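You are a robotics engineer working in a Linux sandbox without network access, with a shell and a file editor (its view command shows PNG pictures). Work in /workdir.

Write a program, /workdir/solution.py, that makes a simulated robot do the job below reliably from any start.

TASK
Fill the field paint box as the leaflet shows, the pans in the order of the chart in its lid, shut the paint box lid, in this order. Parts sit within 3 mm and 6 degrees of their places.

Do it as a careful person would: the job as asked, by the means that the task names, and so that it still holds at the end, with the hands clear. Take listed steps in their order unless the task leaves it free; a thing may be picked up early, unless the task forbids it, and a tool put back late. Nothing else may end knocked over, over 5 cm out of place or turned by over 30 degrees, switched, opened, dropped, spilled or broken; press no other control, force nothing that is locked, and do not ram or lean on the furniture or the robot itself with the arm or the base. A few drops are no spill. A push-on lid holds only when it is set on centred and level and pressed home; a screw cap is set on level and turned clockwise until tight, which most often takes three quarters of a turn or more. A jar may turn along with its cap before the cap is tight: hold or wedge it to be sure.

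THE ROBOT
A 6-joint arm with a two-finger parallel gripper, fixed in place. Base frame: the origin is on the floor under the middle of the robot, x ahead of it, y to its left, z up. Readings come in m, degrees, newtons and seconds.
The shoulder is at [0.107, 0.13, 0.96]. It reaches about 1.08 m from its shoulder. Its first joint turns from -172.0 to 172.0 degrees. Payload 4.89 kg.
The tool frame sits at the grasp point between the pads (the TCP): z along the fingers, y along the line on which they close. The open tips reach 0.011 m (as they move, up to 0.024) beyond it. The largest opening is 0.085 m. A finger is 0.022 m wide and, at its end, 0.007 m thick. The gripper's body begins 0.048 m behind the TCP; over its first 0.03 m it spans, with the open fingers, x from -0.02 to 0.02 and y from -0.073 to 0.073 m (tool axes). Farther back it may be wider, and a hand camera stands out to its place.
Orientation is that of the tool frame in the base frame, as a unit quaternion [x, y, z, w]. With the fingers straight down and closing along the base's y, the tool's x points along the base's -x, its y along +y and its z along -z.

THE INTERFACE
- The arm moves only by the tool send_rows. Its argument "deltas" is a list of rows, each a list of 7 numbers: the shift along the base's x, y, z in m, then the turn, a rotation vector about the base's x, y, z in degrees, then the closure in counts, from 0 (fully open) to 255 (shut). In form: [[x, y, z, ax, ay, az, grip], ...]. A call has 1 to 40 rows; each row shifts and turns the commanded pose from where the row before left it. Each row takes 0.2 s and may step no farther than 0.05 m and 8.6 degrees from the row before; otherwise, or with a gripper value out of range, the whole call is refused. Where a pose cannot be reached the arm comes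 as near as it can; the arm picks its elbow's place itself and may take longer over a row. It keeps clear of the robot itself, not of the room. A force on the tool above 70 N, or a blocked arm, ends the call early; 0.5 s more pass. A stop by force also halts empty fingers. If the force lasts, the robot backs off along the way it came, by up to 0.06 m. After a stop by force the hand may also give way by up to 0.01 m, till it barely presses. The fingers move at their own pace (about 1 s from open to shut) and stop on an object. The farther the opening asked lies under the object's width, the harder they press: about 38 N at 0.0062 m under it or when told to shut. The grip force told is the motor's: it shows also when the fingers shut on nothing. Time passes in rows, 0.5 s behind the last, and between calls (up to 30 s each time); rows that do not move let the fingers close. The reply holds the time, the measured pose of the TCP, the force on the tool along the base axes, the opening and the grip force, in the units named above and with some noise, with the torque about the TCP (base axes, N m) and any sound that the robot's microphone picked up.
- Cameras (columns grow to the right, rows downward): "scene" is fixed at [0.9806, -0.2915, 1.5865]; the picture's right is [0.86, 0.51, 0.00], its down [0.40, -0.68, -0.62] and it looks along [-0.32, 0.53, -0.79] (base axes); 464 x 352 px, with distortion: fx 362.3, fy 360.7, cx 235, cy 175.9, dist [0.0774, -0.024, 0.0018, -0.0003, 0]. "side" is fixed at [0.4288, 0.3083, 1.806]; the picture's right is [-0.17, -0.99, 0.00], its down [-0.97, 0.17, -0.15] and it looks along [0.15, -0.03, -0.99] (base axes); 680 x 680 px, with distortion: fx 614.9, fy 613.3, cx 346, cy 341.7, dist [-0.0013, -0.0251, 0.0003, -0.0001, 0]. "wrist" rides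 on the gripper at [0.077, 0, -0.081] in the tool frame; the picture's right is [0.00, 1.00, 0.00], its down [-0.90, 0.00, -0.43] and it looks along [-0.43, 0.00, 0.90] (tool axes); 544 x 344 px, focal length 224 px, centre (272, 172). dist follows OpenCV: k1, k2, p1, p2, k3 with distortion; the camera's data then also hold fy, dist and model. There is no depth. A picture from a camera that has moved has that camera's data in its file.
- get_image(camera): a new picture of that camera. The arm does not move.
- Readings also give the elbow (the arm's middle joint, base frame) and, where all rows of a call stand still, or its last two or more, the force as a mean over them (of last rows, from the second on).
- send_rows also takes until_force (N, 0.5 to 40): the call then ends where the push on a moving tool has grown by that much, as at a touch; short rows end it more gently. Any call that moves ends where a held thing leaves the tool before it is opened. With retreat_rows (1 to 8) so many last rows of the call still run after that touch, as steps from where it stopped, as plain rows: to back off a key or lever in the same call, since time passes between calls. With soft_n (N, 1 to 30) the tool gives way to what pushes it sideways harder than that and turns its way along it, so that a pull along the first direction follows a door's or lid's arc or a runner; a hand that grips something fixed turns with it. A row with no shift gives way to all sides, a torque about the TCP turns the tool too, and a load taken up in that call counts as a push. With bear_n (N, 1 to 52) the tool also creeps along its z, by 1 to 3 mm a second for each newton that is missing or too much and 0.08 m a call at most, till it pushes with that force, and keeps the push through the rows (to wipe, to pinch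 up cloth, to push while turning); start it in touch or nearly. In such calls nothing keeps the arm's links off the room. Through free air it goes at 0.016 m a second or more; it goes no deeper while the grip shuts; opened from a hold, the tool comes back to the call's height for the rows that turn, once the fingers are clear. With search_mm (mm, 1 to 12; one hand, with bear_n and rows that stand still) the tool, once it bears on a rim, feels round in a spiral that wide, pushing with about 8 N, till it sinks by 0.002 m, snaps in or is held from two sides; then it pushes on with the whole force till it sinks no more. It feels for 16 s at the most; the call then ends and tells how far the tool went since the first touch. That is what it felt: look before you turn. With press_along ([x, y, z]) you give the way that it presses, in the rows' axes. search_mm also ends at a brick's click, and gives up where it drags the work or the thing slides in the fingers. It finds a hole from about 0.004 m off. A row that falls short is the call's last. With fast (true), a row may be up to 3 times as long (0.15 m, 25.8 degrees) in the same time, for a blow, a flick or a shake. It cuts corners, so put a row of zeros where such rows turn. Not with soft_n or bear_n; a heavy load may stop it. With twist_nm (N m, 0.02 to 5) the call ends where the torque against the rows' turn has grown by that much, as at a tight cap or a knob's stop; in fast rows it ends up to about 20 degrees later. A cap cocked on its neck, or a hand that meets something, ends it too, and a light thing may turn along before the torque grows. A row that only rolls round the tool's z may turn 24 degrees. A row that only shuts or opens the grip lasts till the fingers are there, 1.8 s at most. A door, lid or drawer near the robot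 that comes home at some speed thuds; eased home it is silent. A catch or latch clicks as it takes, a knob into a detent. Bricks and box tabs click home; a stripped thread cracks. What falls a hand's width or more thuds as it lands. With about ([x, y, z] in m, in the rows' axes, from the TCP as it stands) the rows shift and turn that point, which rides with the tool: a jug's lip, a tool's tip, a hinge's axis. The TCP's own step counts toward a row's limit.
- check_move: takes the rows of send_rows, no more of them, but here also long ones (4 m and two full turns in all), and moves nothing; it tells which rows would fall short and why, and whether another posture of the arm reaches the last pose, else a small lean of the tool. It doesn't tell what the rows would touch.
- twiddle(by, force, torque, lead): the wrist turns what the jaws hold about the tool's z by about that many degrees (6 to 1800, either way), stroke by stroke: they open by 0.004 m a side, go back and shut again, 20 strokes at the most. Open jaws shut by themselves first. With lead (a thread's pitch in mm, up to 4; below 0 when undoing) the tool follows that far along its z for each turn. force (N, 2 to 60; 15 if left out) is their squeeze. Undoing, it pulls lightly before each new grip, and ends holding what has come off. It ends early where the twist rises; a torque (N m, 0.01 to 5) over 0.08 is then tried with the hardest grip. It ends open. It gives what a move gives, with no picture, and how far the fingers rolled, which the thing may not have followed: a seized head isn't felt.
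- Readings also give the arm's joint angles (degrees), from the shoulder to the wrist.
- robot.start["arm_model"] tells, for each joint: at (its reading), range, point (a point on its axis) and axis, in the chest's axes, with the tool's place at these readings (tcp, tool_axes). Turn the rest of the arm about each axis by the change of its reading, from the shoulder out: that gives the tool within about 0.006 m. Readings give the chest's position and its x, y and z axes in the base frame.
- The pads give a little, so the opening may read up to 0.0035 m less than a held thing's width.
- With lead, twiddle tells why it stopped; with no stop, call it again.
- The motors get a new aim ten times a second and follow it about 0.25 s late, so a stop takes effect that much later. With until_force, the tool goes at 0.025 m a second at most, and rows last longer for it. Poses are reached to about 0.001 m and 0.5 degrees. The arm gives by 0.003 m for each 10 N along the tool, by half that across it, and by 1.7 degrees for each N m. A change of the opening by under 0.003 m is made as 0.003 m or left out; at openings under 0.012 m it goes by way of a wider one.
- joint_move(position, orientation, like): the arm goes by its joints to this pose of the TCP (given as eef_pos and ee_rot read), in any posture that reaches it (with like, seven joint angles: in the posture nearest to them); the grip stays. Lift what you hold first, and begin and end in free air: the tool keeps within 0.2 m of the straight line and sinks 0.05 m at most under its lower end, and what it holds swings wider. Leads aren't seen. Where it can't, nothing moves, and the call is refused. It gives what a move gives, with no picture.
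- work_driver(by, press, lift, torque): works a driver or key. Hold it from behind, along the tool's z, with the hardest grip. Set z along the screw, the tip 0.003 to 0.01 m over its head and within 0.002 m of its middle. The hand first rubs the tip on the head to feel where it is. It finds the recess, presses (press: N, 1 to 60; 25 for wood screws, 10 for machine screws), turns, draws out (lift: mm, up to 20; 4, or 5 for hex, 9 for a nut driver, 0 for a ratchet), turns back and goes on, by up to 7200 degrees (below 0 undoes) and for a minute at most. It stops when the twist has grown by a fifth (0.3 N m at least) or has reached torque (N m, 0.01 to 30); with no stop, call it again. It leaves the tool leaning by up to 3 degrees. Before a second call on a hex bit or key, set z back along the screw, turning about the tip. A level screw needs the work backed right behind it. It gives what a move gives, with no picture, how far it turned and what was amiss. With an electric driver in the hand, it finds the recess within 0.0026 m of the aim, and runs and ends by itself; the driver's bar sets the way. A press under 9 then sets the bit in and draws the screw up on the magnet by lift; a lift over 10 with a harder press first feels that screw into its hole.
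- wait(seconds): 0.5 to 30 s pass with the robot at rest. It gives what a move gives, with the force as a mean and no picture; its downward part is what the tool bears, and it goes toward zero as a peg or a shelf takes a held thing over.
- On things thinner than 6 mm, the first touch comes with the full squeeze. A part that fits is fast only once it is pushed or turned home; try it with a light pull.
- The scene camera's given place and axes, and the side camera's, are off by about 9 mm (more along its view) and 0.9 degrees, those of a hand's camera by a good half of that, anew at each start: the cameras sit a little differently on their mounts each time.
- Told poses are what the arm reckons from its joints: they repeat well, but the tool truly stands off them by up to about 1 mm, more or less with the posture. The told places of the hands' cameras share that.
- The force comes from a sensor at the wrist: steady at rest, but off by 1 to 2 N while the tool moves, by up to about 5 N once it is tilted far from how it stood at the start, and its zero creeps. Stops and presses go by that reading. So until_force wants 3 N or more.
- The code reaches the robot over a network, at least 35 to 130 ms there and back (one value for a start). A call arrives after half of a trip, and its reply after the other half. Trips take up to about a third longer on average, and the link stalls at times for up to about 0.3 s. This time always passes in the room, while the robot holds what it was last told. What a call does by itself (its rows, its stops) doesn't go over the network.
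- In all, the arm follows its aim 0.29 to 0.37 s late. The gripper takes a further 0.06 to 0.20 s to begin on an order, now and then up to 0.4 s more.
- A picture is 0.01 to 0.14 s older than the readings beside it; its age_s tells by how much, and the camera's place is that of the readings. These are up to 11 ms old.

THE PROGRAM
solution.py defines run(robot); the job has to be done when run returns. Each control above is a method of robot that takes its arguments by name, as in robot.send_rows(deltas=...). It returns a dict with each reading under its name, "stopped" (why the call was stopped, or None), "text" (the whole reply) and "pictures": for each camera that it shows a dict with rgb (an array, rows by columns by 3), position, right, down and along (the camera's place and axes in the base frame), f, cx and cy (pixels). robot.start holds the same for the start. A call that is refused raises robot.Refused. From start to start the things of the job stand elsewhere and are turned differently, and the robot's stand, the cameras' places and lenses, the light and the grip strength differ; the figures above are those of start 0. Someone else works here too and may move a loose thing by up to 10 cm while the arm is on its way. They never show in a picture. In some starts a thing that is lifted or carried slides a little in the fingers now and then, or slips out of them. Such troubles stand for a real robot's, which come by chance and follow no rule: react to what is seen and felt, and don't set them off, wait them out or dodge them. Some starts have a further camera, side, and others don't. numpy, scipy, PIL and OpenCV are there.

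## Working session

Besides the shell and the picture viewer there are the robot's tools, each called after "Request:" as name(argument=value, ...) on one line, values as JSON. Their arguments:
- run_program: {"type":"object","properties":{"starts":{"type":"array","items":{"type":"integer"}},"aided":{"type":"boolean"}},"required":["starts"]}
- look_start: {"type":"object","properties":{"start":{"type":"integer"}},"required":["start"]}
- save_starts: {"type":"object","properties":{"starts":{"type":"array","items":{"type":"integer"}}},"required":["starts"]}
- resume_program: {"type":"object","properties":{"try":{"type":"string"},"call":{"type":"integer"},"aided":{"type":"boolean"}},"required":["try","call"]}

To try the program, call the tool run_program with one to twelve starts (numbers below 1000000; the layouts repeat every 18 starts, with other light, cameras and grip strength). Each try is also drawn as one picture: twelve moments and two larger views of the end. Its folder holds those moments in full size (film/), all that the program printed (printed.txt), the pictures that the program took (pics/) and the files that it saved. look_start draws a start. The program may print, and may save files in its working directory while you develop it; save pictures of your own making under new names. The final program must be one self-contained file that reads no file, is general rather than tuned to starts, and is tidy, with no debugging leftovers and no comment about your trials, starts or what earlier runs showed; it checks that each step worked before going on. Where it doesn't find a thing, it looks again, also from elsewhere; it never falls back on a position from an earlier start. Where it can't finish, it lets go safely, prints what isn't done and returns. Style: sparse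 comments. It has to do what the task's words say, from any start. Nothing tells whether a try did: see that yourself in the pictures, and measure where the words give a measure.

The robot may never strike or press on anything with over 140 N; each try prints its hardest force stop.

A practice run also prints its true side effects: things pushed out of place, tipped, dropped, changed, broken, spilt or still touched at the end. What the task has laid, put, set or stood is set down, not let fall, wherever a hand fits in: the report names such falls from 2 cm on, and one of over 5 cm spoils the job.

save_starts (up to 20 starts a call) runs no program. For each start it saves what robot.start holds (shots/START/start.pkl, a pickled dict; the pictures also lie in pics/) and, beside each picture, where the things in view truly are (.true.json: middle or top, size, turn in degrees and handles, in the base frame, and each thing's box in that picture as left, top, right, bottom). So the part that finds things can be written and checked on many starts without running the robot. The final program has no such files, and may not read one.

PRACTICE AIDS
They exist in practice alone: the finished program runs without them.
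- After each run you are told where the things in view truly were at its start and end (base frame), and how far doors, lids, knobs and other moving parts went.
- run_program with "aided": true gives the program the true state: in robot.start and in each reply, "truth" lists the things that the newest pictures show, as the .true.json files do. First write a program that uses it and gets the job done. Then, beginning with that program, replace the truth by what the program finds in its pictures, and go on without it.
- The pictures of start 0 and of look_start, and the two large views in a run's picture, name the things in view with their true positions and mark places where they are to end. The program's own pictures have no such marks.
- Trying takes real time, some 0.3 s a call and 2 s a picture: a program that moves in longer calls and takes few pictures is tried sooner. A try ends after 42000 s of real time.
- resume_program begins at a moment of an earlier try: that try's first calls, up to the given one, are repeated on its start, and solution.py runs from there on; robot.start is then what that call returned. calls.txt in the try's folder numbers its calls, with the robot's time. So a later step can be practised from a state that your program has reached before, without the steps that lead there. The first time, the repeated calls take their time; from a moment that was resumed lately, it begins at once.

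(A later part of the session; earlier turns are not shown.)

```bash
cd /workdir && cat src/p4_things.py
```

```text
# ---------------------------------------------------------------- the loose things

Grip = collections.namedtuple("Grip", "T width cost")
FROM_ABOVE = turn(Y, 180)


def grip_at(T, width, pitch, depth, offset=0.0, cost=0.0):
    """The jaws close along T's y; the tips, pitched from T's z, pass its origin by depth."""
    return Grip(T @ turn(Y, pitch) @ shift(offset, 0, depth - tip_reach(width)), width, cost)


class Thing:
    """A loose part.

    rise is how high its frame is over a level support. drops are the heights from which it may
    be let go, and lead is how far it then slides back. tremor is the shift and the turn in the
    fingers that a view cannot tell from none.
    """

    name, half, rise, sure, squeeze = "", np.zeros(3), 0.0, 0.7, 3.0
    slack, reaches = (6, 6, 5, 12, 12, 12), (5, 3, 2)
    alike = [np.eye(4), turn(Z, 180)]
    drops, entry, lead = (0.6, 1.2, 2.0, 3.0), BOX_TOP - BOX_FLOOR, 0.0
    colour, skews, tremor = None, False, (1.2, 4.0)

    def __init__(self, T):
        self.T, self.fit, self.seen, self.eye = T, 0.0, 0, None
        self.level = self.held = self.stowed = False

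    @property
    def at(self):
        return self.T[:3, 3]

    @property
    def in_box(self):
        return max(abs(self.at[:2]) - (BOX_X, BOX_Y)) < 0

    @property
    def lowest(self):
        return lowest(self.blocks())

    @property
    def merit(self):
        return self.fit + 0.04 * min(self.seen, 3) + 0.04 * self.level

    @property
    def solids(self):
        return [Block(np.eye(4), self.half)]

    def blocks(self):
        return moved(self.solids, self.T)

    def refine(self, views, screens, slack=None, reaches=None, axes=np.eye(4)):
        """Fit the pose to the views that show it; fit then tells how well they agree."""
        views = [v for v in views if self.held or v.sees(self.at + 0.5 * self.half.max() * RING, screens).mean() > 0.4]
        views = sorted(views, key=lambda v: norm(v.eye - self.at))[:4]
        views = [v for v in views if norm(v.eye - self.at) < max(400, 1.3 * norm(views[0].eye - self.at))]
        self.fit, self.seen, self.level = 0.0, len(views), False
        if views:
            self.eye, T, back = views[0].eye, self.T, inv(self.T)
            cameras, pivot = [inv(v.pose) for v in views], frame(self.at, *axes[:3, :3].T)
            items = [(v, self.shape(apply(back, v.eye)), moved(screens, back), not self.held) for v in views]

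            def place(x):
                self.T = pivot @ twist(x) @ inv(pivot) @ T
                return [camera @ self.T for camera in cameras]

            slack = slack or np.multiply(self.slack, (1, 1, 0.15 if len(views) == 1 else 1, 1, 1, 1))
            found = align(place, items, slack, reaches or self.reaches)[1]
            self.fit = share(found, 0.5 * len(items[0][1].points))
        return self

    def gauge(self, view, screens, seat):
        """Measure where it lies in its seat."""
        self.refine([view], screens, (3, 3, 0.1, 1, 1, 4))

    def view_cost(self, direction, earlier):
        """How little a view from that direction adds to those from the earlier ones."""
        return sum(3 * max(0, 35 - between(direction, e)) for e in earlier)

    def misfit(self, goal):
        """How far, and by what angle, it is from that pose."""
        return norm(self.at - goal[:3, 3]), min(norm(rotvec(inv(goal) @ self.T @ A)) for A in self.alike)

    def check(self, views, screens):
        """Whether its colours bear out what its edges say."""
        return True

    def lying(self):
        """The nearest level attitude, and its height over the support."""
        return swing(self.T[:3, 2], Z) @ attitude(self.T), self.rise

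    def rest_on(self, levels, views, screens):
        """Take it to lie flat on one of these levels, unless the views say otherwise."""
        R, rise = self.lying()
        z, tilt = min(levels, key=lambda z: abs(z + rise - self.at[2])) + rise, norm(rotvec(R @ inv(self.T)))
        if self.eye is not None and abs(z - self.at[2]) < 9 and tilt < 18:
            other, ray = copy.copy(self), self.at - self.eye
            other.T = shift(*self.at + ray * (z - self.at[2]) / ray[2]) @ R
            other.refine(views, screens, (4, 4, 0.05, 0.02, 0.02, 8), (3, 2))
            if other.fit > self.fit - (0.12 if abs(z - self.at[2]) < 2.5 and tilt < 8 else 0.04):
                self.T, self.fit, self.level = other.T, other.fit, True
        return self

    def restings(self):
        """The ways to set it down for a new grip, the most useful first."""
        return [shift(z=self.rise)]

    def faces_gripped(self):
        return [(FROM_ABOVE, 2 * self.half[1]), (turn(Z, 90) @ FROM_ABOVE, 2 * self.half[0])]

    def loose_grips(self):
        """Grips by two opposite faces, from any side, rated by how much the pads cover."""
        grips = []
        for T, width in self.faces_gripped():
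            face = Block(np.eye(4), abs(self.half @ abs(T[:3, :3])) * (1, 0, 1)).skin(1.5)
            for pitch, depth, offset in itertools.product(range(0, 360, 5), (4.5, 2, -1, -4), (0, 4, -4)):
                x, _, z = apply(turn(Y, -pitch), face).T
                area = 2.0 * ((abs(x - offset) < PAD_HALF) & (z < depth)).sum()
                if area > 45:
                    grips += [grip_at(T @ turn(Z, side), width, sign * pitch, depth, sign * offset, 2500 / area)
                              for side, sign in ((0, 1), (180, -1))]
        return grips


class Holder(Thing):
    name, half, solids, squeeze = "pan holder", np.array([*HOLDER_HALF, 0]), HOLDER.blocks, 4.0
    slack, reaches, sure = (8, 8, 5, 2, 2, 4), (8, 5, 3, 2), 0.6
    alike, drops, tremor = [np.eye(4)], (0.3,), (0.5, 0.7)
    place = shift(-23.3, 12.3, BOX_FLOOR)

    def shape(self, eye):
        return HOLDER

    @classmethod
    def guesses(cls, view, top, levels):
        white = np.where(abs(top["yellow"] - 100) < 17, top["white"], np.nan)
        for factor in (1.5, 2, 2.6) if np.isfinite(white).any() else ():
            mask = ndimage.binary_closing(white > factor * np.nanpercentile(white, 35), iterations=3)
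            for at, yaw in blobs(mask, (150, 185), (105, 140), 40):
                yield cls(flat(*at, wrap(yaw, 180)))

    def grips(self):
        rib = shift(z=CELL_TOP + 1.5) @ FROM_ABOVE
        return [grip_at(rib @ turn(Z, side), 2 * RIB_HALF[1], pitch, -corner_dip(pitch), cost=2 * abs(pitch))
                for side in (0, 180) for pitch in (0, 10, -10, 20, -20)]

    loose_grips = grips


class Cup(Thing):
    name, half, rise, squeeze = "water cup", np.array([18.0, 18.0, 9.0]), 9.0, 2.5
    slack, sure = (5, 5, 5, 10, 10, 0.01), 0.55
    rim = Shape([ring(18.0, 9.0), ring(16.6, 9.0, bright=False)], swells=True)
    solids = [Block(turn(Z, a), (17.4, 4.7, 9)) for a in range(0, 180, 30)]
    alike = [turn(Z, a) for a in range(0, 360, 15)]
    place = shift(83.1, 42.4, BOX_FLOOR + rise)

    def shape(self, eye):
        return self.rim

    @classmethod
    def guesses(cls, view, top, levels):
        for z in (7, 13, 19):
            white = np.log(view.from_above(z, ())["white"] + 4)
            white = np.float32(np.where(np.isfinite(top["white"] + white), white, 0))
            ridge = np.minimum(cv2.morphologyEx(white, cv2.MORPH_TOPHAT, np.ones((5, 5))), 0.2)
            arcs = [sum(np.roll(ridge, np.int32(np.round(p[:2] / GRID_STEP)), (0, 1)) for p in arc)
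                    for arc in np.split(ring(17.3, 0, count=32), 4)]
            merit = (np.min(arcs, 0) + np.mean(arcs, 0)) / (16 * 0.2)
            peaks = np.argwhere((merit == ndimage.maximum_filter(merit, 25)) & (merit > 0.3))
            for v, u in sorted(peaks, key=lambda p: -merit[tuple(p)])[:3]:
                yield cls(shift(*GRID[v, u, :2], z - cls.rise))

    def misfit(self, goal):
        return norm(self.at - goal[:3, 3]), between(self.T[:3, 2], Z)

    def grips(self):
        return [grip_at(A @ FROM_ABOVE, 36, 0, -3.0) for A in self.alike]

    def loose_grips(self):
        return [grip_at(FROM_ABOVE, 36, pitch, depth, cost=10 - depth)
                for pitch in range(-45, 46, 15) for depth in (3, 0, -3)]


class Sponge(Thing):
    name, half, rise, squeeze = "sponge", np.array([17.0, 22.0, 8.5]), 8.5, 12.0
    reaches, skews = (7, 5, 3, 2), True
    hull = (Block(np.eye(4), half - 2).corners()[:, None] + 2 * unit(Block(np.eye(4), (1, 1, 1)).skin(1))).reshape(-1, 3)
    place = shift(83.1, -17.8, BOX_FLOOR + rise)

    def shape(self, eye):
        return Shape([hull_edges(self.hull, eye)], channel="yellow", swells=True, play=1.5)

    @classmethod
    def guesses(cls, view, top, levels):
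        for at, yaw in blobs(top["yellow"] > 148, (36, 68), (27, 56)):
            tilts = [0 * X] + [18 * d for d in (X, -X, Y, -Y)] * (len(levels(at)) > 1)
            for tilt, z, quarter in itertools.product(tilts, levels(at), (90, 0)):
                centre = view.on_level(view.project(at), z + cls.rise + 0.15 * norm(tilt))[0]
                yield cls(shift(*centre) @ turn(tilt) @ turn(Z, yaw + quarter))

    def grips(self):
        return [grip_at(A @ FROM_ABOVE, 44, pitch, 0.5 - corner_dip(pitch), cost=abs(pitch))
                for A in self.alike for pitch in (0, 12, -12)]


class Rod(Thing):
    """A round thing along x. Its bay is too narrow for the fingers, so it is let go at the rim.

    waists are the places to grip it, each with its width. crest is where a finger tip
    presses on it to nudge it, and gearing how much farther the tip then has to go sideways.
    """

    drops, entry = (7.0, 8.0, 8.5, 9.0, 10.0, 11.0, 12.0), 15.0
    waists, crest, gearing = [], np.zeros(3), 1.0

    def rest_on(self, levels, views, screens):
        return self

    def misfit(self, goal):
        return norm(self.at - goal[:3, 3]), between(self.T[:3, 0], goal[:3, 0])

    def in_bay(self, seat):
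        return (abs(self.at - seat[:3, 3]) < (9, 7, 3)).all() and self.misfit(seat)[1] < 12

    def view_cost(self, direction, earlier):
        return super().view_cost(direction, earlier) + 80 * abs(direction @ self.T[:3, 0])

    def restings(self):
        return [shift(z=self.rise) @ turn(X, roll) for roll in (0, 20, -20, 40, -40, 60, -60)]

    def rod_grips(self, waists, rolls, pitches, depths):
        return [grip_at(shift(x) @ turn(X, roll) @ FROM_ABOVE @ turn(Z, side), girth, pitch,
                        depth - 0.8 * corner_dip(min(abs(pitch), 24)), cost=abs(pitch) + 0.3 * abs(x) - depth)
                for (x, girth), roll, pitch, depth, side in itertools.product(waists, rolls, pitches, depths, (0, 180))]

    def grips(self):
        return self.rod_grips(self.waists[:1], [0], (0, 12, -12), [2.0])

    def loose_grips(self):
        return self.rod_grips(self.waists, range(-90, 91, 10), range(-48, 49, 8), (4.0, 2.0))


class Brush(Rod):
    """Its red half lies towards -x."""

    name, half, rise = "brush", np.array([55.5, 5.5, 5.5]), 5.5
    waists, crest, gearing = [(x, 11.0) for x in (0, 22, -22, 42, -42)], np.array([0, 0, 5.5]), 2.0
    slack, sure = (6, 6, 5, 3, 3, 6), 0.55
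    alike = [turn(X, a) for a in range(-50, 51, 10)]
    solids = [Block(turn(X, a), (55.5, 5.1, 2.1)) for a in range(0, 180, 45)]
    place = shift(-44.0, -60.2, BOX_FLOOR + rise)

    def shape(self, eye):
        red, channel = (1, "warm") if self.in_box else (-1, "white")
        return rod_shape([(-55.2, 4.2, 4.2, red), (-53, 5.5, 5.5, red), (0, 5.5, 5.5, 2), (53, 5.5, 5.5, 2),
                          (55.2, 4.2, 4.2, 0)], eye, channel)

    def gauge(self, view, screens, seat):
        """Its flanks mirror the bay's walls, so go by the middle of each half and by their joint."""
        xs, ys = np.arange(-48, 48, 0.5), np.arange(-10, 10.1, 0.25)
        points = apply(seat, np.stack(np.meshgrid(xs, ys, 0), -1)[:, :, 0])
        warm, middles = np.sqrt(sample(view.channels["warm"], view.project(points))), []
        for half in (xs < -10, xs > 10):
            profile = np.median(warm[:, half], 1)
            weight = np.clip((profile - profile.min()) / np.ptp(profile) - 0.3, 0, 0.25)
            runs = ndimage.label(weight)[0]
            weight *= runs == runs[np.argmax(ndimage.uniform_filter1d(profile, 30) * (weight > 0))]
            middles.append(ys @ weight / weight.sum())
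        crest = np.sqrt(sample(view.channels["white"], view.project(points + self.rise * Z)))
        crest = crest[abs(ys - np.mean(middles)) < 2].mean(0)
        joint = xs[np.argmax(ndimage.gaussian_filter1d(crest, 2, order=1) * (abs(xs) < 8))]
        self.T = seat @ flat(joint, np.mean(middles), 0, bearing((58, middles[1] - middles[0])))
        red, metal = (view.colours(apply(self.T, [(s * x, 0, 3) for x in range(8, 50, 4)])) for s in (-1, 1))
        self.fit = np.mean((red[:, 0] > 1.4 * red[:, 1]) & (metal[:, 1] > 2 * red[:, 1]))

    @classmethod
    def guesses(cls, view, top, levels):
        for at, yaw in blobs(top["red"] > 132, (42, 68), (6, 20)):
            for z in (*levels(at), 5.5):
                T = flat(*view.on_level(view.project(at), z + cls.rise)[0], yaw)
                ends = [apply(T, [(s * x, y, 2) for x in range(33, 78, 4) for y in (-2, 0, 2, 9, -9)]) for s in (1, -1)]
                ends = [np.log(view.colours(e).min(1) + 3).reshape(-1, 5) for e in ends]
                shine = [np.median(e[:, :3].max(1) - e[:, 3:].mean(1)) for e in ends]
                yield cls(T @ turn(Z, 180 * (shine[1] > shine[0])) @ shift(27.7))


class Tube(Rod):
    """Its cap lies towards +x."""

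    name, half, rise, squeeze = "paint tube", np.array([35.5, 8.5, 7.0]), 6.0, 2.5
    waists, crest, lead = [(10, 14.0), (27, 12.6)], np.array([0, 0, 6.8]), 1.4
    slack, reaches, sure = (6, 6, 5, 20, 20, 8), (6, 4, 3, 2), 0.6
    alike = [np.eye(4), turn(X, 180)]
    solids = [Block.span((-35.5, -5), (-8.5, 8.5), (-4, 4))]
    solids += [Block(shift(15) @ turn(X, a), (20.5, 6.5, 2.7)) for a in range(0, 180, 45)]
    place = shift(62.5, -60.2, BOX_FLOOR + rise)

    def shape(self, eye):
        dark = 0 if self.in_box else -1
        return rod_shape([(-35.3, 8.7, 1, 1), (-19.8, 8.2, 3, dark), (18.4, 6.4, 6.4, 1), (21, 6.3, 6.3, dark),
                          (35.6, 6.3, 6.3, 0)], eye)

    def check(self, views, screens):
        view = min(views, key=lambda v: norm(v.eye - self.eye))
        tail, body, cap = (np.median(view.colours(apply(self.T, [(x + d, 0, 0) for d in (-3, 0, 3)])), 0)
                           for x in (-28, 0, 28))
        return body[2] > 1.3 * body[0] and tail.min() > 2 * max(body.min(), cap.min())

    def loose_grips(self):
        return super().loose_grips() + [
            grip_at(turn(Z, side) @ FROM_ABOVE, 2 * self.half[0], pitch, depth, offset, 35 + abs(offset) - depth)
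            for side in (90, -90) for pitch in range(-90, 91, 10) for depth in (4, 2, 0) for offset in range(-10, 11, 5)]

    @classmethod
    def guesses(cls, view, top, levels):
        blue = np.maximum(top["red"], top["yellow"] - 2)
        for at, yaw in (b for limit in (86, 79) for b in blobs(blue < limit, (30, 58), (8, 24), 5)):
            for roll, z, end in itertools.product((0, 50, -50), levels(at), (0, 180)):
                centre = view.on_level(view.project(at), z + cls.rise)[0]
                yield cls(flat(*centre, yaw + end) @ turn(Y, -3) @ turn(X, roll))


class Pan(Thing):
    """Its paint lies towards +z. colour is its place in the chart, once its tone has been seen."""

    name, half, rise, sure = "paint pan", PAN_HALF, PAN_HALF[2], 0.72
    slack, reaches, drops = (4, 4, 4, 12, 12, 12), (3, 2, 2), (0.6, 1.2, 1.8, 2.4, 3.0, 3.6)
    entry = CELL_TOP - PLATE
    faces = [frame(PAN_HALF * n, u, np.cross(n, u), n) for n, u in ((Z, X), (-Z, X), (X, Z), (-X, Z), (Y, Z), (-Y, Z))]
    sizes = [abs(PAN_HALF @ abs(f[:3, :2])) for f in faces]
    rims = [np.vstack(outline(f, *s, step=2.2, trim=2)) for f, s in zip(faces, sizes)]
    paint = np.vstack(outline(faces[0], *sizes[0] - PAN_RIM - 0.1, bright=False, step=2.2, trim=2))
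    hull = np.array([c - 0.5 * np.sign(c) * (1, 1, 0) * (c[2] < 0) for c in Block(np.eye(4), half).corners()])
    tone, skews, tremor = None, True, (0.5, 8.0)

    @property
    def upper_face(self):
        return int(np.argmax([self.T[2, :3] @ f[:3, 2] + 0.35 * (i == 0) for i, f in enumerate(self.faces)]))

    def shape(self, eye):
        i = self.upper_face
        if self.held:
            # In the hand's shadow, the rim round the paint is too faint.
            rows = hull_edges(self.hull, eye, signed=False)
            return Shape([self.paint, rows[rows[:, 2] < self.half[2] - 0.1]] if eye[2] > 15 else [rows])
        return Shape([self.rims[i]] + [self.paint] * (i == 0), swells=i == 0)

    def lying(self):
        face = self.faces[self.upper_face]
        return swing(self.T[:3, :3] @ face[:3, 2], Z) @ attitude(self.T), norm(face[:3, 3])

    def view_cost(self, direction, earlier):
        cost = super().view_cost(direction, earlier)
        return cost + 60 * (1 - abs(direction @ self.T[:3, 2])) * (self.upper_face > 1)

    def face_colours(self, i, views, screens):
        """From each view of a face: the colour of its middle, of its rim and of what lies round it."""
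        T, size = self.T @ self.faces[i], self.sizes[i]
        middle = apply(T, Block(np.eye(4), (*0.5 * size, 0)).skin(3))
        borders = [apply(T, np.vstack(outline(np.eye(4), *size + d))[:, :3]) for d in (-PAN_RIM / 2, 4)]
        return [(np.median(v.colours(middle), 0), *[np.percentile(v.colours(b), 60, axis=0) for b in borders])
                for v in views if unit(v.eye - self.at) @ T[:3, 2] > 0.35 and v.sees(middle, screens).all()
                and norm(v.eye - self.at) < 1.5 * norm(self.eye - self.at)]

    def check(self, views, screens):
        i = self.upper_face
        seen = self.face_colours(i, views, screens)
        plain = [is_neutral(middle) and middle.min() > 0.85 * rim.min() for middle, rim, _ in seen]
        bright = [max(middle.min(), rim.min()) > 1.2 * ground.min() for middle, rim, ground in seen]
        if not seen or np.mean(bright) < 0.4 or (np.mean(plain) > 0.5) == (i == 0):
            return False
        if i == 0:
            self.tone = np.median([tone_of(middle, rim.max(), 0.035) for middle, rim, _ in seen], 0)
        elif i > 1:
            self.turn_to_paint(np.median([middle.mean() for middle, _, _ in seen]), views, screens)
        return True

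    def turn_to_paint(self, white, views, screens):
        """On its side, tell the paint from the bottom by its stronger or darker colour."""
        signs = []
        for i in (0, 1):
            tones = [tone_of(middle, white, 0.01) for middle, _, _ in self.face_colours(i, views, screens)]
            signs.append(np.median([max(norm(t[:2]) - 0.6, -1.15 - t[2]) for t in tones]) if tones else 0.0)
        if signs[1] > signs[0]:
            self.T = self.T @ turn(self.faces[self.upper_face][:3, 2], 180)

    @classmethod
    def guesses(cls, view, top, levels):
        guesses = []
        for quad in patches(view):
            centre = quad.mean(0)
            at = view.on_level(centre, GRID_HEIGHT)[0]
            v, u = np.int32((at[1::-1] - GRID[0, 0, 1::-1]) / GRID_STEP)
            if not (0 <= v < len(GRID) and 0 <= u < len(GRID[0]) and np.isfinite(top["white"][v, u])):
                continue
            middles = (quad + np.roll(quad, 1, 0)) / 2 - centre
            white = sample(view.channels["white"], [centre + middles * (1 + d / (norm(middles, axis=1) + 0.1))[:, None]
                                                    for d in (-2.5, 0.8, 1.6, 2.4, 3.2)])
            neutral, kinds = is_neutral(view.colours(at)[0]), []
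            if not neutral or (white[1:].max(0) > 1.15 * white[0]).sum() >= 3:
                kinds += [(0, cls.sizes[0] - PAN_RIM / 2)]
            if neutral and (white[1:].min(0) < 0.8 * white[0]).sum() >= 3:
                kinds += [(i, cls.sizes[i]) for i in (1, 2, 4)]
            for (i, size), z in itertools.product(kinds, {*levels(at), np.mean(levels(at))}):
                for misfit, T in face_poses(view, quad, size, z + 2 * norm(cls.faces[i][:3, 3])):
                    guesses.append((misfit, T @ inv(cls.faces[i])))
        return [cls(T) for _, T in sorted(guesses, key=lambda g: g[0])]

    def grips(self):
        return [grip_at(A @ FROM_ABOVE, 30, 0, -1.5) for A in self.alike]

    def faces_gripped(self):
        return super().faces_gripped() + [(turn(X, 90), 2 * self.half[2])]

    def restings(self):
        return [shift(z=norm(self.faces[i][:3, 3])) @ attitude(inv(self.faces[i])) for i in (0, 2, 3, 4, 5, 1)]


KINDS = (Holder, Sponge, Brush, Tube, Cup, Pan)
```

```bash
cd /workdir && cat src/p4_find.py | sed -n 1,190p; cat ed.py; cat devsrc/rec.py; cat rep.py
```

```text
# ---------------------------------------------------------------- finding things

def patches(view, smallest=18, largest=14000):
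    """The four-cornered areas of even colour, as corners in the picture."""
    smooth = cv2.GaussianBlur(np.float32(view.rgb), (0, 0), 0.7)
    slope = np.sqrt(sum((cv2.Sobel(smooth, -1, *d, scale=0.125) ** 2).sum(2) for d in ((1, 0), (0, 1))))
    quads = []
    for level in (4, 6.5, 10, 16):
        seeds = cv2.connectedComponents(np.uint8(slope < level), connectivity=4)[1]
        seeds[np.bincount(seeds.ravel())[seeds] < 5] = 0
        labels = cv2.watershed(np.uint8(smooth), seeds)
        areas = np.bincount(np.maximum(labels, 0).ravel())
        for label, box in enumerate(ndimage.find_objects(np.maximum(labels, 0)), 1):
            if not smallest < areas[label] < largest:
                continue
            v, u = np.nonzero(labels[box] == label)
            inside = np.column_stack([u + box[1].start, v + box[0].start])
            hull = cv2.convexHull(np.float32(inside))
            if len(hull) < 4 or not view.shows(inside.mean(0)):
                continue
            quad = cv2.approxPolyN(hull, 4).reshape(-1, 2).astype(float)
            if len(quad) == 4 and areas[label] > 0.8 * cv2.contourArea(np.float32(quad)):
                if not any(norm(quad[:, None] - q, axis=2).min(1).max() < 2 for q in quads):
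                    quads.append(quad)
    return np.reshape(quads, (-1, 4, 2))


def spot_box(view):
    """The box's pose, from the grid of swatches in its open lid, or None."""
    quads = patches(view, 50)
    if len(quads) < 8:
        return None
    centres, sizes = quads.mean(1), np.sqrt([cv2.contourArea(q) for q in np.float32(quads)])
    colours = view.rgb[tuple(np.int32(centres[:, ::-1].T))].astype(float)
    vivid = np.flatnonzero(np.ptp(colours, axis=1) > 0.4 * colours.max(1))
    swatches, rays, camera = apply(lid_pose(LID_OPEN), SWATCHES), view.rays(centres), inv(view.pose)
    downs = rays / -rays[:, 2:]

    def match(T, size):
        off = norm(view.project(apply(T, swatches))[:, None] - centres, axis=2) / size
        off[:, abs(np.log(sizes / size)) > 0.55] = 9
        return off.min(1), off.argmin(1)

    guesses = []
    for a, b in itertools.permutations(vivid, 2):
        apart = norm(centres[a] - centres[b]) / sizes[a]
        if 0.6 < apart < 2 and 0.75 < sizes[a] / sizes[b] < 1.3 and max(rays[[a, b], 2]) < -0.1:
            step = downs[b] - downs[a]
            depth = SWATCH_PITCH / norm(step)
            for k in (0, 1, 2, 3, 4, 6, 7, 8, 9, 10) if 120 < depth < 700 else ():
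                T = flat(*view.eye + depth * downs[a], bearing(step)) @ shift(*-swatches[k])
                guesses.append((np.exp(-(match(T, sizes[a])[0] / 0.45) ** 2).sum(), T, sizes[a]))
    best, box, tried = 0.45, None, []
    for _, T, size in sorted(guesses, key=lambda g: -g[0])[:8]:
        for _ in range(2):
            off, which = match(T, size)
            near, goal = swatches[off < 0.5], centres[which[off < 0.5]]
            if len(near) > 3:
                T = T @ flat(*least_squares(lambda x: (view.project(apply(T @ flat(*x), near)) - goal).ravel(),
                                            np.zeros(4), loss="soft_l1", max_nfev=12).x)
        for guess in (T @ shift(k * SWATCH_PITCH) for k in range(-2, 3)):
            if all(norm(guess[:3, 3] - p) > 4 for p in tried):
                tried.append(guess[:3, 3])
                x, found = align(lambda x: [camera @ guess @ flat(*x) @ lid_pose(LID_OPEN)], [(view, LID)],
                                 [9, 9, 9, 4], (3, 2))
                merit = (5 * found[0] - 4).sum() / len(LID.points)
                if merit > best:
                    best, box = merit, guess @ flat(*x)
    return box


def calibrate(rig, views):
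    """Fit the camera's mount and the work frame to views of the box; gives the lid's angle."""
    slack = np.array([8, 8, 8, 1, 1, 1, 20, 20, 20, 3, 3])
    boxes = [(v, T) for v, T in zip(views, map(spot_box, views)) if T is not None]
    if len(boxes) < 3:
        raise Trouble("the chart was not seen from enough sides")
    middle = np.median([T[:3, 3] for _, T in boxes], axis=0)
    spotted = [(v, v.project(apply(T @ lid_pose(LID_OPEN), SWATCHES))) for v, T in boxes
               if norm(T[:3, 3] - middle) < 26]

    def poses(x, angle):
        box = [inv(twist(x[:6])) @ inv(v.pose) @ flat(*x[6:10]) for v in views]
        return box + [T @ lid_pose(angle + x[10]) for T in box]

    def adopt(x):
        rig.mount, rig.work = rig.mount @ twist(x[:6]), rig.work @ flat(*x[6:10])

    def errors(x):
        lids = dict(zip(views, poses(x, LID_OPEN)[len(views):]))
        return np.concatenate([(v.pixels(apply(lids[v], SWATCHES)) - at).ravel() for v, at in spotted] + [x / slack])

    x = least_squares(errors, np.zeros(11), loss="soft_l1").x
    adopt(x)
    angle = LID_OPEN + x[10]
    paper = apply(lid_pose(angle), CHART_PAPER)
    tones = np.vstack([v.colours(paper[v.sees(paper)]) for v, _ in spotted])
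    tones = tones[tones.min(1) > np.percentile(tones.min(1), 60)]
    rig.light = rig.light * np.median(tones / tones[:, 1:2], axis=0)
    for reaches in ((4, 3, 2), (2, 2)):
        for v in views:
            v.update()
        x, found = align(lambda x: poses(x, angle), [(v, s) for s in (BOX, LID) for v in views], slack, reaches)
        adopt(x)
        angle += x[10]
    if share(found[len(views):]) < 0.6:
        raise Trouble("the views of the box do not agree")
    return angle


def is_neutral(colour):
    return colour.max() < 1.35 * colour.min() + 1


def tone_of(colour, white, veil):
    """Hue and brightness, free of the light. veil evens out the gloss of the paint."""
    r, g, b = np.log(colour / white + veil)
    return np.array([r - g, b - g, 0.2 * (r + g + b)])


def read_chart(views, lid):
    middle, paper = Block(np.eye(4), (8, 12, 0)).skin(4), apply(lid, CHART_PAPER)
    tones = []
    for points in (apply(lid, s + middle) for s in SWATCHES):
        seen = [tone_of(np.median(v.colours(points), 0), np.percentile(v.colours(paper[v.sees(paper)]), 80), 0.07)
                for v in views if v.sees(points).all()]
        if not seen:
            raise Trouble("the chart could not be read")
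        tones.append(np.median(seen, 0))
    return np.array(tones)


def blobs(mask, lengths, widths, opening=3):
    """Level poses, x along the longer side, of the mask's patches that have about this size."""
    mask = cv2.morphologyEx(np.uint8(mask), cv2.MORPH_CLOSE, np.ones((3, 3)))
    size = int(opening / GRID_STEP) | 1
    mask = cv2.morphologyEx(mask, cv2.MORPH_OPEN, cv2.getStructuringElement(cv2.MORPH_ELLIPSE, (size, size)))
    for contour in cv2.findContours(mask, cv2.RETR_EXTERNAL, cv2.CHAIN_APPROX_SIMPLE)[0]:
        centre, sides, yaw = cv2.minAreaRect(np.float32(GRID[contour[:, 0, 1], contour[:, 0, 0], :2]))
        if lengths[0] < max(sides) < lengths[1] and widths[0] < min(sides) < widths[1]:
            yield np.array([*centre, GRID_HEIGHT]), yaw + 90 * (sides[1] > sides[0])


def face_poses(view, quad, half, z):
    """Poses, with their misfit, of a rectangle at about that height which would show as this quad."""
    corners = view.on_level(quad, z)
    centre = corners.mean(0)
    ray, distance = unit(centre - view.eye), norm(centre - view.eye)
    rays = view.rays(quad)
    square_on = rays * (distance / (rays @ ray))[:, None]
    for k in (0, 1):
        axes = np.roll([(-1, 1, 1, -1), (-1, -1, 1, 1)], k, 1) / 4
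        sides, level = axes @ square_on, axes @ corners
        grow = (1 + 0.7 * distance / view.focal / norm(sides, axis=1)) / half
        sides, level = sides * grow[:, None], level * grow[:, None]
        misfit = abs(np.linalg.svd(level, compute_uv=False) - 1).max()
        if misfit < 0.22:
            yield misfit, flat(*centre, bearing(level[1]) - 90)
        u, s, _ = np.linalg.svd(sides)
        if 0.82 < s[0] < 1.18 and s[1] > 0.4 * s[0] and misfit > 0.05:
            for sign in (-1, 1):
                x, y = unit(sides / s[0] + sign * np.sqrt(1 - (s[1] / s[0]) ** 2) * u[:, 1:] * ray)
                y *= -np.sign(np.cross(x, y) @ ray)
                if 10 < between(np.cross(x, y), Z) < 58:
                    yield 0.15 + abs(s[0] - 1), frame(centre, x, y, np.cross(x, y))


def find(kind, views, screens, levels, masked, known, hints, plausible):
    """The things of a kind that the views show, surest first, apart from the known ones."""
    found = []
    for view in views:
        top = view.from_above(GRID_HEIGHT, [*screens, *masked])
        for thing in [*kind.guesses(view, top, levels), *(kind(t.T) for t in hints if type(t) is kind)]:
            ray = unit(thing.at - view.eye)
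            if any(norm(np.cross(t.at - thing.at, ray)) < 6 for t in known):
                continue
            if any(t.fit > 0.9 and t.seen > 1 and t.level and norm(np.cross(t.at - thing.at, ray)) < 14 for t in found):
                continue
            if thing.refine([view], screens).fit > kind.sure - 0.15:
                thing.refine(views, screens).rest_on(levels(thing.at), views, screens)
                supported = min(levels(thing.at)) - 6 < thing.lowest < max(levels(thing.at)) + 11
                if thing.fit > kind.sure and supported and plausible(thing) and thing.check(views, screens):
                    found.append(thing)
    things = []
    for thing in sorted(found, key=lambda t: -t.merit):
        if all(norm(thing.at - t.at) > 16 for t in things) and all(norm(thing.at - t.at) > 8 for t in known):
            things.append(thing)
    return things
def sub(path,*pairs):
    path='/workdir/src/'+path; s=open(path).read()
    for a,b in zip(pairs[::2],pairs[1::2]):
        assert a in s,(path,a)
        s=s.replace(a,b)
    open(path,'w').write(s)
def cut(path,a,b,new):
    path='/workdir/src/'+path; s=open(path).read(); i=s.index(a); j=s.index(b,i) if b else len(s)
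    open(path,'w').write(s[:i]+new+s[j:])


# ---- dev recorder
import pickle as _pickle, time as _time, traceback as _tb
np.set_printoptions(precision=2, suppress=True, linewidth=170)
_LOG = {"calls": [], "views": [], "tag": "", "lines": []}
_look = Arm.look


def _fmt(a):
    if isinstance(a, (float, np.floating)):
        return f"{a:.2f}"
    if isinstance(a, np.ndarray):
        return "[" + " ".join(f"{x:.1f}" for x in a.ravel()) + "]"
    if isinstance(a, (tuple, list)):
        return "(" + " ".join(map(_fmt, a)) + ")"
    return str(a)


def log(*a):
    _LOG["lines"].append(f"c{len(_LOG['calls'])} v{len(_LOG['views']) - 1} " + " ".join(map(_fmt, a)))


def _look_and_keep(self):
    v = _look(self)
    v.index = len(_LOG["views"])
    b = _LOG.get("bench")
    _LOG["views"].append(dict(call=len(_LOG["calls"]) - 1, tool=v.tool, gap=v.gap, tag=_LOG["tag"],
                              work=self.rig.work, mount=self.rig.mount, light=self.rig.light,
                              state=b and dict(box=b.box, lid_angle=b.lid_angle, chart=b.chart,
                                               mat=(b.mat.T, b.mat.half), leaflet=(b.leaflet.T, b.leaflet.half),
                                               fixtures=[(f.T, f.half) for f in b.fixtures],
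                                               things=[(type(t).__name__, dict(t.__dict__)) for t in b.things])))
    _LOG["rig"] = self.rig
    return v


Arm.look = _look_and_keep
_bench_init = Bench.__init__


def _keep_bench(self, arm):
    _bench_init(self, arm)
    _LOG["bench"] = self


Bench.__init__ = _keep_bench


class _Recorder:
    def __init__(self, robot):
        self._robot, self.start, self.Refused = robot, robot.start, robot.Refused
        _LOG["start"] = robot.start

    def __getattr__(self, name):
        def call(**kw):
            reply = getattr(self._robot, name)(**kw)
            keep = dict(reply)
            if name != "get_image":
                keep["pictures"] = {}
            _LOG["calls"].append((name, kw, keep))
            return reply
        return call


_run = run


def run(robot):
    t = _time.process_time()
    try:
        _run(_Recorder(robot))
    except Exception:
        print(_tb.format_exc()[-900:])
    finally:
        rig = _LOG.pop("rig", None)
        _LOG.pop("bench", None)
        if rig:
            _LOG["work"], _LOG["mount"], _LOG["light"] = rig.work, rig.mount, rig.light
        _pickle.dump(_LOG, open("log.pkl", "wb"))
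        open("log.txt", "w").write("\n".join(_LOG["lines"]) + "\n")
        print("cpu", round(_time.process_time() - t), "calls", len(_LOG["calls"]), "views", len(_LOG["views"]))
"""short report of aided runs: python rep.py 015"""
from dev import *
def final_truth(L,arm):
    """last truth of each thing name near the box"""
    T=[c[2]['truth'] for c in L['calls'] if c[0]=='get_image' and c[2].get('truth')]
    return T
for d in sorted(glob.glob(f'runs/{sys.argv[1]}_start*'),key=lambda s:int(s.split('start')[1])):
    if len(sys.argv)>2 and d.split('start')[1] not in sys.argv[2:]: continue
    lines=open(d+'/log.txt').read().split('\n')
    print('---',d[5:],open(d+'/printed.txt').read().strip().replace('\n',' | ')[-200:])
    cur=''; n=0; out=[]
    for l in lines:
        w=l.split()
        if len(w)<3: continue
        if w[2]=='==': cur=w[4 if w[3] in('paint','pan','water') else 3]+(w[5] if w[4]=='pan' else ''); n+=1
        if w[2]=='TROUBLE': out.append(f"{w[0]} {w[1]} {cur}: {' '.join(w[3:])[:48]}")
        if w[2]=='SLID' and cur.startswith('pan'): out.append(f'{w[1]} {cur} slid')
        if w[2]=='final' and w[-1]=='False': out.append(' '.join(w[1:]))
    pr=[l.split() for l in lines if ' press ' in l]
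    rods=[l[l.index('['):l.index(']')+1] for l in lines if ' final ' in l and 'pan' not in l]
    print('   looks',n,'|',' '.join(rods),'| lid',pr and (pr[-1][4],pr[-1][5],any(p[-1]=='click' for p in pr)),[' '.join(l.split()[3:]) for l in lines if l.split()[2:3]==['box']])
    prev=None
    for o in out:
        key=o.split(' ',2)[-1]
        if key!=prev: print('    ',o)
        prev=key
```

```bash
cd /workdir && cat dev.py; timeout 100 python rep.py 020 2>&1 | cut -c1-220 | head -80
```

```text
import glob,os,pickle,json,re,sys,time
for f in sorted(glob.glob('/workdir/src/p*.py')): exec(compile(open(f).read(),f,'exec'))
def log(*a): print(*a) if VERBOSE else None
VERBOSE=False
np.set_printoptions(precision=2,suppress=True,linewidth=160)
def start(i): return pickle.load(open(f'/workdir/shots/{i}/start.pkl','rb'))
def truth(i):
    out=[]
    for f in sorted(glob.glob(f'/workdir/shots/{i%18}/pics/*.true.json')):
        for t in json.load(open(f))['things']:
            if not any(t['name']==o['name'] and t['centre']==o['centre'] for o in out): out.append(t)
    return out
def true_work(i):
    h=[t for t in truth(i) if t['name']=='pan holder'][0]
    return flat(1000*h['centre'][0],1000*h['centre'][1],751,h['yaw'])@shift(235.4,-119.9,0)
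def big(view,sc): return cv2.resize(view.rgb[:,:,::-1],None,fx=sc,fy=sc,interpolation=cv2.INTER_CUBIC)
def draw(view,shape,T,img,sc,col=(0,255,0),blocks=(),fingers=True):
    Tc=inv(view.pose)@T; s=Sighting(view,shape,Tc,2,blocks,fingers)
    for u,ok in zip(view.pixels(apply(Tc,s.points)),s.agrees(Tc)):
        cv2.circle(img,tuple(np.int32((u+0.5)*sc)),1,col if ok>0.3 else (0,0,255),-1)
def sheet(ims,n,out='/workdir/v/a.png'):
    ims=list(ims)
    while len(ims)%n: ims.append(np.zeros_like(ims[0]))
    cv2.imwrite(out,np.vstack([np.hstack(ims[i:i+n]) for i in range(0,len(ims),n)]))
def crop(view,centre,half=40,sc=3,img=None):
    u=view.project(centre); img=big(view,sc) if img is None else img
    return cv2.getRectSubPix(img,(2*half*sc,2*half*sc),tuple(map(float,(u+0.5)*sc)))
class FakeRobot:
    def __init__(s,st): s.start=st
def start_view(i):
    s=start(i); arm=Arm(FakeRobot(s))
    return arm,View(s['pictures']['wrist'],arm.rig,arm.at,arm.gap)
def last(i,k=-1): return sorted(glob.glob(f'/workdir/runs/*_start{i}/log.pkl'))[k]
def load(path,final=True):
    L=pickle.load(open(path if str(path).endswith('.pkl') else f'/workdir/runs/{path}/log.pkl','rb'))
    arm=Arm(FakeRobot(L['start'])); rig=arm.rig
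    if final: rig.work,rig.mount,rig.light=L['work'],L['mount'],L.get('light',rig.light)
    class Lazy:
        kept={}
        def __len__(s): return len(L['views'])
        def __getitem__(s,k):
            if isinstance(k,slice): return [s[i] for i in range(len(s))[k]]
            if k>=len(s): raise IndexError
            if k not in s.kept:
                if len(s.kept)>60: s.kept.clear()
                d=L['views'][k]; v=View(L['calls'][d['call']][2]['pictures']['wrist'],rig,d['tool'],d['gap']); v.tag=d['tag']; v.index=k; v.call=d['call']+1; s.kept[k]=v
            return s.kept[k]
    return L,arm,Lazy()
COL={0:'007_start0',**{i:f'008_start{i}' for i in (1,2,5,8,10,11,13)}}
def tpos(arm,t): return apply(inv(arm.rig.work),1000*np.array(t['centre']))
def tyaw(arm,t): return wrap(t['yaw']-rotvec(arm.rig.work)[2])
def recal(r):
    L,arm,V=load(r); b=Bench(arm)
    b.lid_angle=calibrate(arm.rig,[v for v in V if v.tag=='cal'])
    for v in V: v.update()
    return L,arm,V,b
def cached(r):
    f=f'/tmp/cal_{r}.pkl'
    if not os.path.exists(f):
        L,arm,V,b=recal(r); pickle.dump((arm.rig.work,arm.rig.mount,arm.rig.light,b.lid_angle),open(f,'wb'))
    L,arm,V=load(r); b=Bench(arm)
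    arm.rig.work,arm.rig.mount,arm.rig.light,b.lid_angle=pickle.load(open(f,'rb'))
    for v in V: v.update()
    return L,arm,V,b
NAMES={'pan holder':Holder,'water cup':Cup,'small sponge':Sponge,'travel brush':Brush,'gouache tube':Tube,'paint pan':Pan}
def describe(arm,L,t):
    c=[u for u in L['things'] if NAMES[u['name']] is type(t)]
    s=f"{t.name[-6:]} {t.at.round(1)} fit {t.fit:.2f} n{t.seen} {'L' if t.level else '-'} tilt {between(t.T[:3,2],Z):.0f}"
    if c:
        u=min(c,key=lambda u:norm(tpos(arm,u)-t.at)); e=t.at+(9*Z if type(t) is Holder else 0)-tpos(arm,u)
        return s+f" | err {e.round(1)} {wrap(bearing(t.T[:3,0])-tyaw(arm,u),360 if type(t) in(Tube,Brush) else 180):.1f} true tilt {u['tilt']}",norm(e),u
    return s,0,None

def bench_at(L,arm,k):
    """bench state as it was when view k was taken"""
    s=L['views'][k]['state']; b=Bench(arm); b.box,b.lid_angle,b.chart=s['box'],s['lid_angle'],s['chart']
    b.mat,b.leaflet=Block(*s['mat']),Block(*s['leaflet']); b.fixtures=[Block(*f) for f in s['fixtures']]
    for n,d in s['things']:
        t=globals()[n](d['T']); t.__dict__.update(d); b.things.append(t)
    arm.at=arm.aim=L['views'][k]['tool']; arm.gap=arm.opening=L['views'][k]['gap']
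    return b
def calls(L,arm,a,b):
    for c in range(a,b+1):
        n,kw,r=L['calls'][c-1]
        if n!='send_rows': print(c,n); continue
        P=inv(arm.rig.work)@reading_pose(r); d=np.array(kw['deltas'])
        print(c,len(d),'d',(inv(arm.rig.work)[:3,:3]@d[:,:3].sum(0)*1000).round(1),'g',int(d[-1,6]),'p',P[:3,3].round(1),'F',np.round(r.get('mean force',r['contact_force']),1),'gap',round(r['finger_gap']*1000,1),r['finger_force'],r['stopped'] or '',r['text'][r['text'].find('sound'):][:40] if 'sound' in r['text'] else '')
def overlay(v,t,half=45,sc=3,blocks=()):
    img=big(v,sc); draw(v,t.shape(apply(inv(t.T),v.eye)),t.T,img,sc,blocks=moved(blocks,inv(t.T)),fingers=not t.held); return crop(v,t.at,half,sc,img)
def truth_bench(i):
    """bench from the saved truth; tilted things are taken as level"""
    arm=Arm(FakeRobot(start(i))); arm.rig.work=true_work(i); b=Bench(arm); b.mat=Block.span((-340,340),(-141,200),(-11,0)); b.leaflet=leaflet_block(shift(y=280),(-250,250))
    for u in truth(i):
        k=NAMES[u['name']]; p=tpos(arm,u); t=k(flat(*p-(9*Z if k is Holder else 0),tyaw(arm,u))); t.u=u; t.fit=1; b.things.append(t)
        if k is Pan: t.colour=len([x for x in b.things if type(x) is Pan])-1; t.colour%=12
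    return arm,b
--- 020_start19 The paint pan 4 could not be stowed: it is not where it was; a move was cut short (None) | Stopped: there is no view of the lid | Not done: shutting the lid. | cpu 442 calls 836 views 190
   looks 36 | [3.1 0.8 0.1] [1.8 -0.4 -0.1] [1.0 -3.4 0.0] [0.3 0.0 0.2] | lid [] ['[-0.1 0.1 0.1] [-0.1 -0.1 -0.1]']
     c128 v38 pan1: it is not where it was
     c199 v55 pan3: it is not where it was
     c203 v55 pan3: a move was cut short (None)
     c214 v58 pan3: it is not where it was
     c254 v67 pan3: gave up
     v89 pan6 slid
     v161 final water cup None 0.53 [3.1 0.8 0.1] False
     v161 final brush None 1.00 [1.0 -3.4 0.0] False
     c708 v164 pan3: it is not where it was
     c720 v166 pan3: a move was cut short (None)
     c733 v169 pan3: it is not where it was
     c736 v169 pan3: a move was cut short (None)
     c757 v173 pan3: a move was cut short (stopped in row 39: the hel
     c799 v185 brush: it cannot be gripped
--- 020_start24 Stopped: there is no view of the lid | Not done: shutting the lid. | cpu 339 calls 740 views 195
   looks 33 | [-0.2 0.2 -0.0] [0.8 0.2 -0.3] [0.5 -0.1 0.0] [0.4 0.0 -0.3] | lid [] ['[0.1 0.2 0.1] [-0.2 -0.0 0.1]']
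     v39 pan2 slid
--- 020_start26 Stopped: there is no view of the lid | Not done: shutting the lid. | cpu 177 calls 666 views 158
   looks 26 | [2.3 0.9 -0.3] [-0.0 0.0 -0.2] [1.5 -0.6 0.0] [0.5 0.6 -0.1] | lid [] ['[0.0 0.2 0.4] [-0.1 -0.0 0.0]']
     c80 v26 pan0: a move was cut short (stopped in row 15: the hel
     v43 pan2 slid
     c341 v81 pan6: a move was cut short (stopped in row 13: the hel
     v155 final water cup None 0.50 [2.3 0.9 -0.3] False
--- 020_start35 Stopped: there is no view of the lid | Not done: shutting the lid. | cpu 174 calls 585 views 143
   looks 22 | [0.9 0.3 -0.1] [0.4 -0.9 -0.3] [-0.0 -0.2 0.0] [-0.4 -0.2 -0.6] | lid [] ['[-0.4 0.2 0.2] [-0.2 -0.1 -0.0]']
     v140 final paint pan 0 0.00 [-0.9 0.4 1.1] False
```

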